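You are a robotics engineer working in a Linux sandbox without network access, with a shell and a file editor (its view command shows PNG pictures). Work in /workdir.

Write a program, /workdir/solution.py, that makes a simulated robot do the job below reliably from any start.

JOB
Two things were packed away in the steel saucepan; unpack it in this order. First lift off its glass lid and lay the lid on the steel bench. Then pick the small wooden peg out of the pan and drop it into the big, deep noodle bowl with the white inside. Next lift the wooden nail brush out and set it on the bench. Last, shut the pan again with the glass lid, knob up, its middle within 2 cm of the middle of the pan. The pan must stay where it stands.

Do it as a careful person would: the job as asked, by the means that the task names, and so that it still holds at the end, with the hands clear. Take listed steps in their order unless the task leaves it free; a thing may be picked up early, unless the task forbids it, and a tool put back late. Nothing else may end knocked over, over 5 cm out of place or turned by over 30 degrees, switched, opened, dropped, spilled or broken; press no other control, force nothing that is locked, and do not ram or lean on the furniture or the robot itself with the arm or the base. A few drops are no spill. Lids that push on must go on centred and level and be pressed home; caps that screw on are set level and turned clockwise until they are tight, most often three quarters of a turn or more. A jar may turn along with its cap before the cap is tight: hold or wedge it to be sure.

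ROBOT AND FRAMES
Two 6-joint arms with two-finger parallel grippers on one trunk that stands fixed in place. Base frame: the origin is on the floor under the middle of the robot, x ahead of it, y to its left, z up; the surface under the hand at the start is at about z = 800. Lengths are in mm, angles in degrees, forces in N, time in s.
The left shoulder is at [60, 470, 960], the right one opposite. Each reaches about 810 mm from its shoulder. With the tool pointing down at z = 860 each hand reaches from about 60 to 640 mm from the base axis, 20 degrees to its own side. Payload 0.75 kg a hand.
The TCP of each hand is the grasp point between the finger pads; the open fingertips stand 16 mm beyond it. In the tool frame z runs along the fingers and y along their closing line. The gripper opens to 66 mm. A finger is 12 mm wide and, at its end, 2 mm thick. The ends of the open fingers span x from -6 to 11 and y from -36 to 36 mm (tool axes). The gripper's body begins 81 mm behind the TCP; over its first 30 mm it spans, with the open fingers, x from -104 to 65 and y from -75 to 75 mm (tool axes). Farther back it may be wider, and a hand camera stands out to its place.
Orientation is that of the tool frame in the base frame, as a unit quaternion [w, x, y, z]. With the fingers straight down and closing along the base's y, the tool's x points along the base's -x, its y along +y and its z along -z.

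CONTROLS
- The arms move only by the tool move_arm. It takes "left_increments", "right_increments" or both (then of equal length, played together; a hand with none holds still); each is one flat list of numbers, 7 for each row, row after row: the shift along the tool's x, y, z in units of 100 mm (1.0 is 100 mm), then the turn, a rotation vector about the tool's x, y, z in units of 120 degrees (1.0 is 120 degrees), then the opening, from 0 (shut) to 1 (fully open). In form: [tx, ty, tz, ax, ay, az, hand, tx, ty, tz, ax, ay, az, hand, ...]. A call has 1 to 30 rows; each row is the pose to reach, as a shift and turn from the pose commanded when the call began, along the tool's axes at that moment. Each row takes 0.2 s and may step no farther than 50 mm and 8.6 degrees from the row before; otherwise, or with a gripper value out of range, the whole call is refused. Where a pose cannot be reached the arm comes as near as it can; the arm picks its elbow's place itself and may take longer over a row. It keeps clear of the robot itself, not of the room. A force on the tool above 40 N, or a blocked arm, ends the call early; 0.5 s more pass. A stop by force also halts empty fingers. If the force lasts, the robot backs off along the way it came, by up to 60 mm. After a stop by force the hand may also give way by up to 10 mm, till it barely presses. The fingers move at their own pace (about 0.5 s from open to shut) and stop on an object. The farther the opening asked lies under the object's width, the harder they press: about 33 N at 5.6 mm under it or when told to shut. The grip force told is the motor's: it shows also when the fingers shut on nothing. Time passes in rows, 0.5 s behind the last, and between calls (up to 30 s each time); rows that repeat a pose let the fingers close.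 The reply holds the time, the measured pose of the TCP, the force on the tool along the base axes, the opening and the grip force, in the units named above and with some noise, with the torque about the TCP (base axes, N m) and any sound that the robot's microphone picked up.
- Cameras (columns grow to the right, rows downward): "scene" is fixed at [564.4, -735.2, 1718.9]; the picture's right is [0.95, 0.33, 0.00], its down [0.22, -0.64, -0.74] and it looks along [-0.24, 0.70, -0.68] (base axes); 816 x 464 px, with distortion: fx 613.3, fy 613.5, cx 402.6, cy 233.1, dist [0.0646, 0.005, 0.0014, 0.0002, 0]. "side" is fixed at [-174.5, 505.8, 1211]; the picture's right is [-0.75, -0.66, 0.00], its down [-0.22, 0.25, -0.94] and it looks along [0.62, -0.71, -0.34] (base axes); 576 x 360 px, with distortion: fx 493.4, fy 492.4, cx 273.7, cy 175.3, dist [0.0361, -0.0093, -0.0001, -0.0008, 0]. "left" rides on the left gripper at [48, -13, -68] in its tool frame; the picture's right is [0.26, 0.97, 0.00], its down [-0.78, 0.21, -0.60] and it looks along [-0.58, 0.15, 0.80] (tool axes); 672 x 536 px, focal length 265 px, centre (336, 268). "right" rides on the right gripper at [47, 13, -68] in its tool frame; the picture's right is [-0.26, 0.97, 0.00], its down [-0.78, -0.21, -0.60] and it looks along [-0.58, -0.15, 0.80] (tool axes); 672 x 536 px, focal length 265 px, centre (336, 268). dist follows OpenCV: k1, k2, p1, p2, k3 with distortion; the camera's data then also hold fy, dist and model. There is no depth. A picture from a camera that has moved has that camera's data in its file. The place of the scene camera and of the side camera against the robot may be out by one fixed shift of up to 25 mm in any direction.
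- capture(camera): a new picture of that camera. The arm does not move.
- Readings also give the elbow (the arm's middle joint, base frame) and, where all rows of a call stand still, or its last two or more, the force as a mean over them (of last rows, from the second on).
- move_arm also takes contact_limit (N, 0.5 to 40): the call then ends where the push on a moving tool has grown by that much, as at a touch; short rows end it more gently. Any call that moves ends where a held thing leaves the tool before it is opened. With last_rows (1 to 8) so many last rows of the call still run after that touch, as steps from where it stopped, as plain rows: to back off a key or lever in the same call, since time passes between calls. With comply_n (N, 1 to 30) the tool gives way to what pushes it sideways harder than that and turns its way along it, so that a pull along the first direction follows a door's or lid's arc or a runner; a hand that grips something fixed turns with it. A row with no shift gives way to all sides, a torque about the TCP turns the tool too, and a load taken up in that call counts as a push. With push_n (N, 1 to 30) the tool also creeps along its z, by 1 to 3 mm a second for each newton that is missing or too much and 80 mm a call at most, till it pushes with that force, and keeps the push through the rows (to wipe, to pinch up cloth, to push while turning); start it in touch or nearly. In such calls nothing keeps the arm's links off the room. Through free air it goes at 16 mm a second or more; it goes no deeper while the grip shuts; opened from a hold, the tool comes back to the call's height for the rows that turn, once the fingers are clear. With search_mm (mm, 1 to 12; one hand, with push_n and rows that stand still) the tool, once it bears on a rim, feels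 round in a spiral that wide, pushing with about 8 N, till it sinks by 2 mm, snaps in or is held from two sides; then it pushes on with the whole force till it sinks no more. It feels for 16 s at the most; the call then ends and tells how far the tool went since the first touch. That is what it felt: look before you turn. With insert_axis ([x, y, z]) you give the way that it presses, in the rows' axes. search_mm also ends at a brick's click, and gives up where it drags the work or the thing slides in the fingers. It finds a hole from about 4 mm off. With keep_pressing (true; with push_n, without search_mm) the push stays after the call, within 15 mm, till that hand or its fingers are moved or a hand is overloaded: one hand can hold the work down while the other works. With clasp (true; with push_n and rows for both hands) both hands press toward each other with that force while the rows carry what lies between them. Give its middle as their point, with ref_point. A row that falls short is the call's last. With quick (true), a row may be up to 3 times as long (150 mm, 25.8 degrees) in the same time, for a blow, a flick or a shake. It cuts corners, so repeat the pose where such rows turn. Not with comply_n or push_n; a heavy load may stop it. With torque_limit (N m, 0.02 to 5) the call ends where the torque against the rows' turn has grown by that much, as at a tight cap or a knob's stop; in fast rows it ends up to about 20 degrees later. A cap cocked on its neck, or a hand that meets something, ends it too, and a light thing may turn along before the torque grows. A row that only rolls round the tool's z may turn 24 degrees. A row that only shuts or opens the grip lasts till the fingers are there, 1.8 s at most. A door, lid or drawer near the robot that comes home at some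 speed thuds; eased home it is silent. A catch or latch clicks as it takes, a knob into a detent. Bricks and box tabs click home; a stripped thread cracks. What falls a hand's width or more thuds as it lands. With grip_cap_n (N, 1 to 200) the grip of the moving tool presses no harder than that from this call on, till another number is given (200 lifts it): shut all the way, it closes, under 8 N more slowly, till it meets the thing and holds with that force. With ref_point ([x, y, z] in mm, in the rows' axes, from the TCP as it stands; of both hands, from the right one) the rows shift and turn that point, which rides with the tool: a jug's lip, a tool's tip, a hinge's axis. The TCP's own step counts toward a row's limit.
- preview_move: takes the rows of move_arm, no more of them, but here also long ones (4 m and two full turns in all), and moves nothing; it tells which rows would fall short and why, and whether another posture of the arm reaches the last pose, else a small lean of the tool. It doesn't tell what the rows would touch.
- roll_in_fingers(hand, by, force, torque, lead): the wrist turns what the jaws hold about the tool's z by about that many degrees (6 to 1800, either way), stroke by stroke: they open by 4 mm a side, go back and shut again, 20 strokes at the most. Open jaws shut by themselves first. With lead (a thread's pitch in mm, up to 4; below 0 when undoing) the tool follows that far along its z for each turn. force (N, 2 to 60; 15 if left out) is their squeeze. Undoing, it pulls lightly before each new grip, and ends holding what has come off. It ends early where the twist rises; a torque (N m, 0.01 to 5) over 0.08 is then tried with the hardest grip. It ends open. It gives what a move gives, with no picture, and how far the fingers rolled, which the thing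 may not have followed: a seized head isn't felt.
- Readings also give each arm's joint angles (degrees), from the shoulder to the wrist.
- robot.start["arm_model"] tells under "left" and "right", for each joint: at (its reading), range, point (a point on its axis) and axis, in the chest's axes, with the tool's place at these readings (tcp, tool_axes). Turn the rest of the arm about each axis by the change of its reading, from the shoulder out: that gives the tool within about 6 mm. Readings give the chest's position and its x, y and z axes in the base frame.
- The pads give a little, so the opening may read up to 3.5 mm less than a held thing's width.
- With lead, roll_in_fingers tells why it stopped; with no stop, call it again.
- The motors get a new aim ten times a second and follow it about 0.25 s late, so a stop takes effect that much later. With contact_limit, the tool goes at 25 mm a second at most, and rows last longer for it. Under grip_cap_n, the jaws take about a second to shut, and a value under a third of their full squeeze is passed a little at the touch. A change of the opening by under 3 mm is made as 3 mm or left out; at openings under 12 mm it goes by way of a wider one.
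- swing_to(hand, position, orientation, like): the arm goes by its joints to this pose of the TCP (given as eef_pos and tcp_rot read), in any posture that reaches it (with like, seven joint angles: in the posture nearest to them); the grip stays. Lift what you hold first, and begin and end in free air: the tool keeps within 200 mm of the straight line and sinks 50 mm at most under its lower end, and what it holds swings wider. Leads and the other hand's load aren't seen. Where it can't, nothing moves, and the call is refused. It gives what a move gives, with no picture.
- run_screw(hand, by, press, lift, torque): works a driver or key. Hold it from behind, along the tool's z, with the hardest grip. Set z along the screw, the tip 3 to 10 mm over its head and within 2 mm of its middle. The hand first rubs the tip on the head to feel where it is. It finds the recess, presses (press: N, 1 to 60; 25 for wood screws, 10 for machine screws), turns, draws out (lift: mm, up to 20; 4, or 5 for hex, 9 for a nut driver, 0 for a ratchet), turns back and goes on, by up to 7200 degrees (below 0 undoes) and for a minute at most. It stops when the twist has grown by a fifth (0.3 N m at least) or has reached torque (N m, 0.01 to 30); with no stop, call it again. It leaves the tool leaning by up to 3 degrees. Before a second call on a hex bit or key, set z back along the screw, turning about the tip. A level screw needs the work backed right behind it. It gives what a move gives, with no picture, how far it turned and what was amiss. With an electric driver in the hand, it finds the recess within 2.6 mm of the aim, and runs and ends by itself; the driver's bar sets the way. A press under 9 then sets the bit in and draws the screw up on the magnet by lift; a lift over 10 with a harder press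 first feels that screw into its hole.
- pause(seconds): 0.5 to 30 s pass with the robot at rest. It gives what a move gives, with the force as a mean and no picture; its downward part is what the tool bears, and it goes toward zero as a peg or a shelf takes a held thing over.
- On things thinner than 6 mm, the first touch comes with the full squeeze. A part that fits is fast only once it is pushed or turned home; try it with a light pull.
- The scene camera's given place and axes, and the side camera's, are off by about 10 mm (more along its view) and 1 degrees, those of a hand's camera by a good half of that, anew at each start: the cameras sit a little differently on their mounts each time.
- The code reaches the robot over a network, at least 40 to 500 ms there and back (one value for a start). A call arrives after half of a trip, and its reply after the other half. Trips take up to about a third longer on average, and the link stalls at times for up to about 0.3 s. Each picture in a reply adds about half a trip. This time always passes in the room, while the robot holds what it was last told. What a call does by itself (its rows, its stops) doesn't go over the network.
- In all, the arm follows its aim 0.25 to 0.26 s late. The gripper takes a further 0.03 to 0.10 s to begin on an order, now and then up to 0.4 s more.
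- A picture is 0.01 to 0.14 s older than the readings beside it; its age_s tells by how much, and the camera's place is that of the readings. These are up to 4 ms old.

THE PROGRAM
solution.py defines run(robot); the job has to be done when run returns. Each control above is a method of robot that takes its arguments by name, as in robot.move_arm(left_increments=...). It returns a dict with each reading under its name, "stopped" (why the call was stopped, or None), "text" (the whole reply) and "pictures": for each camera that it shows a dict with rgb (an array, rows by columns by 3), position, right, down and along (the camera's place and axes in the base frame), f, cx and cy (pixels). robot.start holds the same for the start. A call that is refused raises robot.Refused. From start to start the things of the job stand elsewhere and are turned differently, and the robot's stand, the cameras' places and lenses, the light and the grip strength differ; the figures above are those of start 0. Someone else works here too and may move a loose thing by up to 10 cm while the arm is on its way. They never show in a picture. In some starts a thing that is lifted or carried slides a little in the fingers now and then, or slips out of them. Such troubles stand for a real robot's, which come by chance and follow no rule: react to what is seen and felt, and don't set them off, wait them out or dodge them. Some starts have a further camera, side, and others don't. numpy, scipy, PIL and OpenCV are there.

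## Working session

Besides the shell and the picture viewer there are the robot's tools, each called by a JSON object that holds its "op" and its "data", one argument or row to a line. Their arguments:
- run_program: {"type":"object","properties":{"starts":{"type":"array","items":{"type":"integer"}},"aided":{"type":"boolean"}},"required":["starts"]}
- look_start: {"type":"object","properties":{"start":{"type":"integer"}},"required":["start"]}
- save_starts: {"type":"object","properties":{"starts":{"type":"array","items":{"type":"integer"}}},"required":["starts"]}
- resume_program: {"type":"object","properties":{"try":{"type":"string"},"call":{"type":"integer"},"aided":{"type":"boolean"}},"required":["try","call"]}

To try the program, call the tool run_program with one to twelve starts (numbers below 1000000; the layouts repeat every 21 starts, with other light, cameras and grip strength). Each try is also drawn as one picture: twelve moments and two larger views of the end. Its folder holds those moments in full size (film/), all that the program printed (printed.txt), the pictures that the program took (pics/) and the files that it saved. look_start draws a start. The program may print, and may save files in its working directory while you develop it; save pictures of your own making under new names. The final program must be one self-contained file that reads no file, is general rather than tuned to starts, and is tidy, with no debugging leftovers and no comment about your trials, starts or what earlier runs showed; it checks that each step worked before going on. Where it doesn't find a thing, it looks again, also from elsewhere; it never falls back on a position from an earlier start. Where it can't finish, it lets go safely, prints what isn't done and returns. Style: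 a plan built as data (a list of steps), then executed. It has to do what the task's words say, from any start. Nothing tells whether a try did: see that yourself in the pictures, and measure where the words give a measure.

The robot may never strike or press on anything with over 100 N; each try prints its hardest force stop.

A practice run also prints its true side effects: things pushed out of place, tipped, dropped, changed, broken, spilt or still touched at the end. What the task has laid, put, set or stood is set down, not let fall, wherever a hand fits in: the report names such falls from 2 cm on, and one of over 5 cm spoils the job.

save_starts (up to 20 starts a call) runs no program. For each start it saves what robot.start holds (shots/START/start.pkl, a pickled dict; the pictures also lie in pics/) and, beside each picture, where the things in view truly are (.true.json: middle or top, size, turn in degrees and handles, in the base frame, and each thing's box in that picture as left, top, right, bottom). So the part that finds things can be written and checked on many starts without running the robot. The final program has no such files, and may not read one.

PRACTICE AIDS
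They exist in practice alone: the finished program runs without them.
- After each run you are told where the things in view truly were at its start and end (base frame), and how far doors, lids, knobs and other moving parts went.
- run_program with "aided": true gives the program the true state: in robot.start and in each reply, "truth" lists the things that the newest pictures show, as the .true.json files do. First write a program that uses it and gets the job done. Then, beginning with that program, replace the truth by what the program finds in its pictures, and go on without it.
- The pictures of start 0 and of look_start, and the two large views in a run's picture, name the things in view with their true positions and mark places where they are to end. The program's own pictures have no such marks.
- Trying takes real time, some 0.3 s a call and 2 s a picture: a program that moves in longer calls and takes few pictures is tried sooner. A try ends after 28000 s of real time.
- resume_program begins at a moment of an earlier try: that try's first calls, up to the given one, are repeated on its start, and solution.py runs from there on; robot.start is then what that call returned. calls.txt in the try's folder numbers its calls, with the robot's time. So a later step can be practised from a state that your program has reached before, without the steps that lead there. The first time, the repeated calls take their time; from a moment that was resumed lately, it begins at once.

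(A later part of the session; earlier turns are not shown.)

{"op": "run_program", "data": {
  "starts": [1,2,3,4,5,8],
  "aided": true
}}

```text
start 1: the program ran to its end; ended at 382 s after 231 calls; force stops 0; side effects: none; picture: runs/008_start1/film.png
truly, at the start (base frame, mm): saucepan lid middle [323.0, 150.0, 920.0], turned 0.0 degrees; steel bench top [420.0, -50.0, 800.0], turned -90.0 degrees; bag peg middle [300.0, 154.0, 813.0], turned -90.0 degrees; noodle bowl middle [321.0, -244.0, 842.0], turned -98.0 degrees; nail brush middle [351.0, 150.0, 828.0], turned -90.0 degrees; saucepan middle [409.0, 150.0, 858.0], turned 0.0 degrees; bag peg's sprung half middle [305.0, 146.0, 813.0], turned to -0.0 degrees (shut 0.0, open 15.0); mug middle [550.0, 275.0, 847.0], turned -70.0 degrees; tumbler middle [550.0, 150.0, 846.0], turned -90.0 degrees; teapot lid middle [570.0, -58.0, 903.0], turned 80.0 degrees; handleless tea cup middle [535.0, 65.0, 839.0], turned -90.0 degrees; teapot middle [570.0, -60.0, 847.0], turned 80.0 degrees; toaster cancel button middle [650.0, 220.0, 838.0], slid to -0.0 (shut 0.0, open 2.0); toaster browning dial middle [647.0, 160.0, 838.0], turned to 100.0 degrees (shut 0.0, open 250.0); mug middle [610.0, 390.0, 847.0], turned -120.0 degrees; toaster lever middle [756.0, 190.0, 926.0], slid to -0.0 (shut 0.0, open 76.0)
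truly, at the end (base frame, mm): saucepan lid middle [324.0, 143.0, 920.0], turned 0.0 degrees; steel bench top [420.0, -50.0, 800.0], turned -90.0 degrees; bag peg middle [316.0, -243.0, 821.0], turned -47.0 degrees; noodle bowl middle [321.0, -244.0, 842.0], turned -98.0 degrees; nail brush middle [340.0, 619.0, 817.0], turned 46.0 degrees; saucepan middle [410.0, 144.0, 858.0], turned 1.0 degrees; slice of bread middle [379.0, -580.0, 813.0]; bread plate middle [380.0, -580.0, 808.0], turned -90.0 degrees; bag peg's sprung half middle [326.0, -246.0, 820.0], turned to -0.0 degrees (shut 0.0, open 15.0); mug middle [550.0, 275.0, 847.0], turned -70.0 degrees; microwave door middle [628.0, -654.0, 941.0], turned to 0.0 degrees (shut 0.0, open 100.0)
truly, parts that move: bag peg's sprung half turns from 0 (shut) to 15 (open) degrees: -0 at the start, -0 to -0 on the way, -0 at the end; toaster cancel button slides from 0 (shut) to 2 (open) mm: -0 at the start, -0 to -0 on the way, -0 at the end; toaster browning dial turns from 0 (shut) to 250 (open) degrees: 100 at the start, 100 to 100 on the way, 100 at the end; toaster lever slides from 0 (shut) to 76 (open) mm: -0 at the start, -0 to -0 on the way, -0 at the end; microwave door turns from 0 (shut) to 100 (open) degrees: 0 at the start, 0 to 0 on the way, 0 at the end; rice cooker heat dial turns from 210 (shut) to 0 (open) degrees: 210 at the start, 210 to 210 on the way, 210 at the end; kettle lid turns from 0 (shut) to 82 (open) degrees: -0 at the start, -0 to -0 on the way, -0 at the end; kettle switch turns from 0 (shut) to 14 (open) degrees: 0 at the start, 0 to 0 on the way, 0 at the end
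Trying again: the bowl is no longer where it was

start 2: the program ran to its end; ended at 246 s after 153 calls; force stops 0; side effects: none; picture: runs/008_start2/film.png
truly, at the start (base frame, mm): saucepan lid middle [323.0, 150.0, 920.0], turned 0.0 degrees; steel bench top [420.0, -50.0, 800.0], turned -90.0 degrees; bag peg middle [300.0, 154.0, 813.0], turned -90.0 degrees; noodle bowl middle [328.0, -165.0, 842.0], turned 7.0 degrees; nail brush middle [351.0, 150.0, 828.0], turned -90.0 degrees; saucepan middle [409.0, 150.0, 858.0], turned 0.0 degrees; bag peg's sprung half middle [305.0, 146.0, 813.0], turned to -0.0 degrees (shut 0.0, open 15.0); mug middle [550.0, 275.0, 847.0], turned -70.0 degrees; tumbler middle [550.0, 150.0, 846.0], turned -90.0 degrees; teapot lid middle [570.0, -58.0, 903.0], turned 80.0 degrees; handleless tea cup middle [535.0, 65.0, 839.0], turned -90.0 degrees; teapot middle [570.0, -60.0, 847.0], turned 80.0 degrees; mug middle [610.0, 390.0, 847.0], turned -120.0 degrees; toaster cancel button middle [650.0, 220.0, 838.0], slid to -0.0 (shut 0.0, open 2.0); toaster browning dial middle [647.0, 160.0, 838.0], turned to 100.0 degrees (shut 0.0, open 250.0); handleless tea cup middle [705.0, 345.0, 839.0], turned -90.0 degrees
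truly, at the end (base frame, mm): saucepan lid middle [321.0, 143.0, 920.0], turned -4.0 degrees; steel bench top [420.0, -50.0, 800.0], turned -90.0 degrees; bag peg middle [330.0, -159.0, 819.0], turned -148.0 degrees; noodle bowl middle [328.0, -165.0, 842.0], turned 7.0 degrees; nail brush middle [337.0, 628.0, 817.0], turned 45.0 degrees; saucepan middle [408.0, 141.0, 858.0], turned -2.0 degrees; slice of bread middle [379.0, -580.0, 813.0]; bread plate middle [380.0, -580.0, 808.0], turned -90.0 degrees; bag peg's sprung half middle [325.0, -168.0, 818.0], turned to -0.0 degrees (shut 0.0, open 15.0); mug middle [550.0, 275.0, 847.0], turned -70.0 degrees; mug middle [610.0, 390.0, 847.0], turned -120.0 degrees; microwave door middle [628.0, -654.0, 941.0], turned to 0.0 degrees (shut 0.0, open 100.0)
truly, parts that move: bag peg's sprung half turns from 0 (shut) to 15 (open) degrees: -0 at the start, -0 to -0 on the way, -0 at the end; toaster cancel button slides from 0 (shut) to 2 (open) mm: -0 at the start, -0 to -0 on the way, -0 at the end; toaster browning dial turns from 0 (shut) to 250 (open) degrees: 100 at the start, 100 to 100 on the way, 100 at the end; microwave door turns from 0 (shut) to 100 (open) degrees: 0 at the start, 0 to 0 on the way, 0 at the end; rice cooker heat dial turns from 210 (shut) to 0 (open) degrees: 210 at the start, 210 to 210 on the way, 210 at the end; kettle switch turns from 0 (shut) to 14 (open) degrees: 0 at the start, 0 to 0 on the way, 0 at the end; top bench unit drawer slides from 0 (shut) to 605 (open) mm: 0 at the start, 0 to 0 on the way, 0 at the end; kitchen scale tare button slides from 0 (shut) to 2 (open) mm: -0 at the start, -0 to -0 on the way, -0 at the end
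Trying again: stopped in row 6 (left hand): the held thing left the tool; the commanded pose is now the measured one

start 3: the program ran to its end; ended at 206 s after 126 calls; force stops 0; side effects: none; picture: runs/008_start3/film.png
truly, at the start (base frame, mm): saucepan lid middle [323.0, 150.0, 920.0], turned 0.0 degrees; steel bench top [420.0, -50.0, 800.0], turned -90.0 degrees; bag peg middle [300.0, 154.0, 813.0], turned -90.0 degrees; noodle bowl middle [360.0, -121.0, 842.0], turned 77.0 degrees; nail brush middle [351.0, 150.0, 828.0], turned -90.0 degrees; saucepan middle [409.0, 150.0, 858.0], turned 0.0 degrees; bag peg's sprung half middle [305.0, 146.0, 813.0], turned to -0.0 degrees (shut 0.0, open 15.0); teapot lid middle [570.0, -58.0, 903.0], turned 80.0 degrees; teapot middle [570.0, -60.0, 847.0], turned 80.0 degrees; handleless tea cup middle [535.0, 65.0, 839.0], turned -90.0 degrees; mug middle [550.0, 275.0, 847.0], turned -70.0 degrees; tumbler middle [550.0, 150.0, 846.0], turned -90.0 degrees
truly, at the end (base frame, mm): saucepan lid middle [322.0, 149.0, 920.0], turned 0.0 degrees; steel bench top [420.0, -50.0, 800.0], turned -90.0 degrees; bag peg middle [354.0, -126.0, 822.0], turned 28.0 degrees; noodle bowl middle [360.0, -121.0, 842.0], turned 77.0 degrees; nail brush middle [333.0, 663.0, 817.0], turned 43.0 degrees; saucepan middle [409.0, 150.0, 858.0], turned 0.0 degrees; slice of bread middle [379.0, -580.0, 813.0]; bread plate middle [380.0, -580.0, 808.0], turned -90.0 degrees; mug middle [550.0, 275.0, 847.0], turned -70.0 degrees; mug middle [610.0, 390.0, 847.0], turned -120.0 degrees; microwave door middle [628.0, -654.0, 941.0], turned to 0.0 degrees (shut 0.0, open 100.0)
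truly, parts that move: bag peg's sprung half turns from 0 (shut) to 15 (open) degrees: -0 at the start, -0 to -0 on the way, -0 at the end; microwave door turns from 0 (shut) to 100 (open) degrees: 0 at the start, 0 to 0 on the way, 0 at the end; toaster browning dial turns from 0 (shut) to 250 (open) degrees: 100 at the start, 100 to 100 on the way, 100 at the end; toaster cancel button slides from 0 (shut) to 2 (open) mm: -0 at the start, -0 to -0 on the way, -0 at the end; rice cooker heat dial turns from 210 (shut) to 0 (open) degrees: 210 at the start, 210 to 210 on the way, 210 at the end; kettle switch turns from 0 (shut) to 14 (open) degrees: 0 at the start, 0 to 0 on the way, 0 at the end; toaster lever slides from 0 (shut) to 76 (open) mm: -0 at the start, -0 to -0 on the way, -0 at the end

start 4: the program ran to its end; ended at 467 s after 290 calls; force stops 0; side effects: saucepan was pushed out of place; picture: runs/008_start4/film.png
truly, at the start (base frame, mm): saucepan lid middle [323.0, 150.0, 920.0], turned 0.0 degrees; steel bench top [420.0, -50.0, 800.0], turned -90.0 degrees; bag peg middle [300.0, 154.0, 813.0], turned -90.0 degrees; noodle bowl middle [323.0, -146.0, 842.0], turned -156.0 degrees; nail brush middle [351.0, 150.0, 828.0], turned -90.0 degrees; saucepan middle [409.0, 150.0, 858.0], turned 0.0 degrees; bag peg's sprung half middle [305.0, 146.0, 813.0], turned to -0.0 degrees (shut 0.0, open 15.0); teapot lid middle [570.0, -58.0, 903.0], turned 80.0 degrees; tumbler middle [550.0, 150.0, 846.0], turned -90.0 degrees; handleless tea cup middle [535.0, 65.0, 839.0], turned -90.0 degrees; mug middle [550.0, 275.0, 847.0], turned -70.0 degrees; teapot middle [570.0, -60.0, 847.0], turned 80.0 degrees; toaster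 browning dial middle [647.0, 160.0, 838.0], turned to 100.0 degrees (shut 0.0, open 250.0); toaster cancel button middle [650.0, 220.0, 838.0], slid to -0.0 (shut 0.0, open 2.0)
truly, at the end (base frame, mm): saucepan lid middle [330.0, 198.0, 919.0], turned 57.0 degrees; steel bench top [420.0, -50.0, 800.0], turned -90.0 degrees; bag peg middle [320.0, -142.0, 820.0], turned 36.0 degrees; noodle bowl middle [323.0, -146.0, 842.0], turned -156.0 degrees; nail brush middle [427.0, 369.0, 817.0], turned 8.0 degrees; saucepan middle [407.0, 206.0, 849.0], turned 9.0 degrees; slice of bread middle [379.0, -580.0, 813.0]; bread plate middle [380.0, -580.0, 808.0], turned -90.0 degrees; mug middle [550.0, 275.0, 847.0], turned -70.0 degrees; bag peg's sprung half middle [324.0, -133.0, 822.0], turned to -0.0 degrees (shut 0.0, open 15.0); mug middle [610.0, 390.0, 847.0], turned -120.0 degrees; microwave door middle [628.0, -654.0, 941.0], turned to 0.0 degrees (shut 0.0, open 100.0)
truly, parts that move: bag peg's sprung half turns from 0 (shut) to 15 (open) degrees: -0 at the start, -0 to -0 on the way, -0 at the end; toaster browning dial turns from 0 (shut) to 250 (open) degrees: 100 at the start, 100 to 100 on the way, 100 at the end; toaster cancel button slides from 0 (shut) to 2 (open) mm: -0 at the start, -0 to -0 on the way, -0 at the end; microwave door turns from 0 (shut) to 100 (open) degrees: 0 at the start, 0 to 0 on the way, 0 at the end; rice cooker heat dial turns from 210 (shut) to 0 (open) degrees: 210 at the start, 210 to 210 on the way, 210 at the end; kettle lid turns from 0 (shut) to 82 (open) degrees: -0 at the start, -0 to -0 on the way, -0 at the end; kettle switch turns from 0 (shut) to 14 (open) degrees: 0 at the start, 0 to 0 on the way,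 0 at the end; soap dispenser pump slides from 0 (shut) to 13 (open) mm: -0 at the start, -0 to -0 on the way, -0 at the end
Stopped: the lid could not be brought to the pan
Not done: shut the pan with the lid; take the hands clear

start 5: the program ran to its end; ended at 398 s after 196 calls; force stops 0; side effects: nail brush tipped; nail brush was let fall 2 cm into its place; picture: runs/008_start5/film.png
truly, at the start (base frame, mm): saucepan lid middle [323.0, 200.0, 920.0], turned 0.0 degrees; steel bench top [420.0, 0.0, 800.0], turned -90.0 degrees; bag peg middle [300.0, 204.0, 813.0], turned -90.0 degrees; noodle bowl middle [349.0, -45.0, 842.0], turned -104.0 degrees; nail brush middle [351.0, 200.0, 828.0], turned -90.0 degrees; saucepan middle [409.0, 200.0, 858.0], turned 0.0 degrees; teapot lid middle [570.0, -8.0, 903.0], turned 80.0 degrees; bag peg's sprung half middle [305.0, 196.0, 813.0], turned to -0.0 degrees (shut 0.0, open 15.0); teapot middle [570.0, -10.0, 847.0], turned 80.0 degrees; handleless tea cup middle [535.0, 115.0, 839.0], turned -90.0 degrees; mug middle [550.0, 325.0, 847.0], turned -70.0 degrees; tumbler middle [550.0, 200.0, 846.0], turned -90.0 degrees
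truly, at the end (base frame, mm): saucepan lid middle [381.0, 720.0, 829.0], turned 46.0 degrees; steel bench top [420.0, 0.0, 800.0], turned -90.0 degrees; bag peg middle [349.0, -50.0, 819.0], turned 27.0 degrees; noodle bowl middle [349.0, -45.0, 842.0], turned -104.0 degrees; nail brush middle [282.0, 200.0, 824.0], turned -84.0 degrees; saucepan middle [409.0, 198.0, 858.0], turned 0.0 degrees; slice of bread middle [379.0, -530.0, 813.0]; bread plate middle [380.0, -530.0, 808.0], turned -90.0 degrees; mug middle [550.0, 325.0, 847.0], turned -70.0 degrees; microwave door middle [628.0, -604.0, 941.0], turned to 0.0 degrees (shut 0.0, open 100.0); dish cloth middle [392.0, -772.0, 801.0], its own corners [[265.0, -642.0, 802.0], [261.0, -889.0, 801.0], [510.0, -896.0, 801.0], [515.0, -649.0, 802.0]], 100% lying open; mug middle [610.0, 440.0, 847.0], turned -120.0 degrees
truly, parts that move: bag peg's sprung half turns from 0 (shut) to 15 (open) degrees: -0 at the start, -0 to -0 on the way, -0 at the end; microwave door turns from 0 (shut) to 100 (open) degrees: 0 at the start, 0 to 0 on the way, 0 at the end; toaster browning dial turns from 0 (shut) to 250 (open) degrees: 100 at the start, 100 to 100 on the way, 100 at the end; toaster cancel button slides from 0 (shut) to 2 (open) mm: -0 at the start, -0 to -0 on the way, -0 at the end; rice cooker heat dial turns from 210 (shut) to 0 (open) degrees: 210 at the start, 210 to 210 on the way, 210 at the end; kettle switch turns from 0 (shut) to 14 (open) degrees: 0 at the start, 0 to 0 on the way, 0 at the end; kettle lid turns from 0 (shut) to 82 (open) degrees: -0 at the start, -0 to -0 on the way, -0 at the end; soap dispenser pump slides from 0 (shut) to 13 (open) mm: -0 at the start, -0 to -0 on the way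, -0 at the end
Trying again: stopped in row 6 (left hand): the held thing left the tool; the commanded pose is now the measured one
Trying again: the brush is no longer where it was
Trying again: the brush is no longer where it was
Trying again: the brush is no longer where it was
Trying again: the brush is no longer where it was
Trying again: the brush is no longer where it was
Stopped: the brush could not be brought to the bench
Not done: set the nail brush on the bench; shut the pan with the lid; take the hands clear

start 8: the program ran to its end; ended at 283 s after 181 calls; force stops 0; side effects: none; picture: runs/008_start8/film.png
truly, at the start (base frame, mm): saucepan lid middle [423.0, 150.0, 920.0], turned 0.0 degrees; steel bench top [520.0, -50.0, 800.0], turned -90.0 degrees; bag peg middle [400.0, 154.0, 813.0], turned -90.0 degrees; noodle bowl middle [423.0, -330.0, 842.0], turned -104.0 degrees; nail brush middle [451.0, 150.0, 828.0], turned -90.0 degrees; saucepan middle [509.0, 150.0, 858.0], turned 0.0 degrees; bag peg's sprung half middle [405.0, 146.0, 813.0], turned to -0.0 degrees (shut 0.0, open 15.0); teapot lid middle [670.0, -58.0, 903.0], turned 80.0 degrees
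truly, at the end (base frame, mm): saucepan lid middle [425.0, 146.0, 920.0], turned 0.0 degrees; steel bench top [520.0, -50.0, 800.0], turned -90.0 degrees; bag peg middle [416.0, -321.0, 820.0], turned -52.0 degrees; noodle bowl middle [423.0, -330.0, 842.0], turned -104.0 degrees; nail brush middle [438.0, 678.0, 817.0], turned 44.0 degrees; saucepan middle [510.0, 146.0, 858.0], turned 0.0 degrees; bag peg's sprung half middle [422.0, -323.0, 827.0], turned to -0.0 degrees (shut 0.0, open 15.0); slice of bread middle [479.0, -581.0, 813.0]; bread plate middle [480.0, -580.0, 808.0], turned -90.0 degrees
truly, parts that move: bag peg's sprung half turns from 0 (shut) to 15 (open) degrees: -0 at the start, -0 to -0 on the way, -0 at the end; toaster browning dial turns from 0 (shut) to 250 (open) degrees: 100 at the start, 100 to 100 on the way, 100 at the end; toaster cancel button slides from 0 (shut) to 2 (open) mm: -0 at the start, -0 to -0 on the way, -0 at the end; toaster lever slides from 0 (shut) to 76 (open) mm: -0 at the start, -0 to -0 on the way, -0 at the end; top bench unit drawer slides from 0 (shut) to 605 (open) mm: 0 at the start, 0 to 0 on the way, 0 at the end; second bench unit drawer slides from 0 (shut) to 605 (open) mm: 0 at the start, 0 to 0 on the way, 0 at the end; kettle switch turns from 0 (shut) to 14 (open) degrees: 0 at the start, 0 to 0 on the way, 0 at the end; rice cooker heat dial turns from 210 (shut) to 0 (open) degrees: 210 at the start, 210 to 210 on the way, 210 at the end
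```

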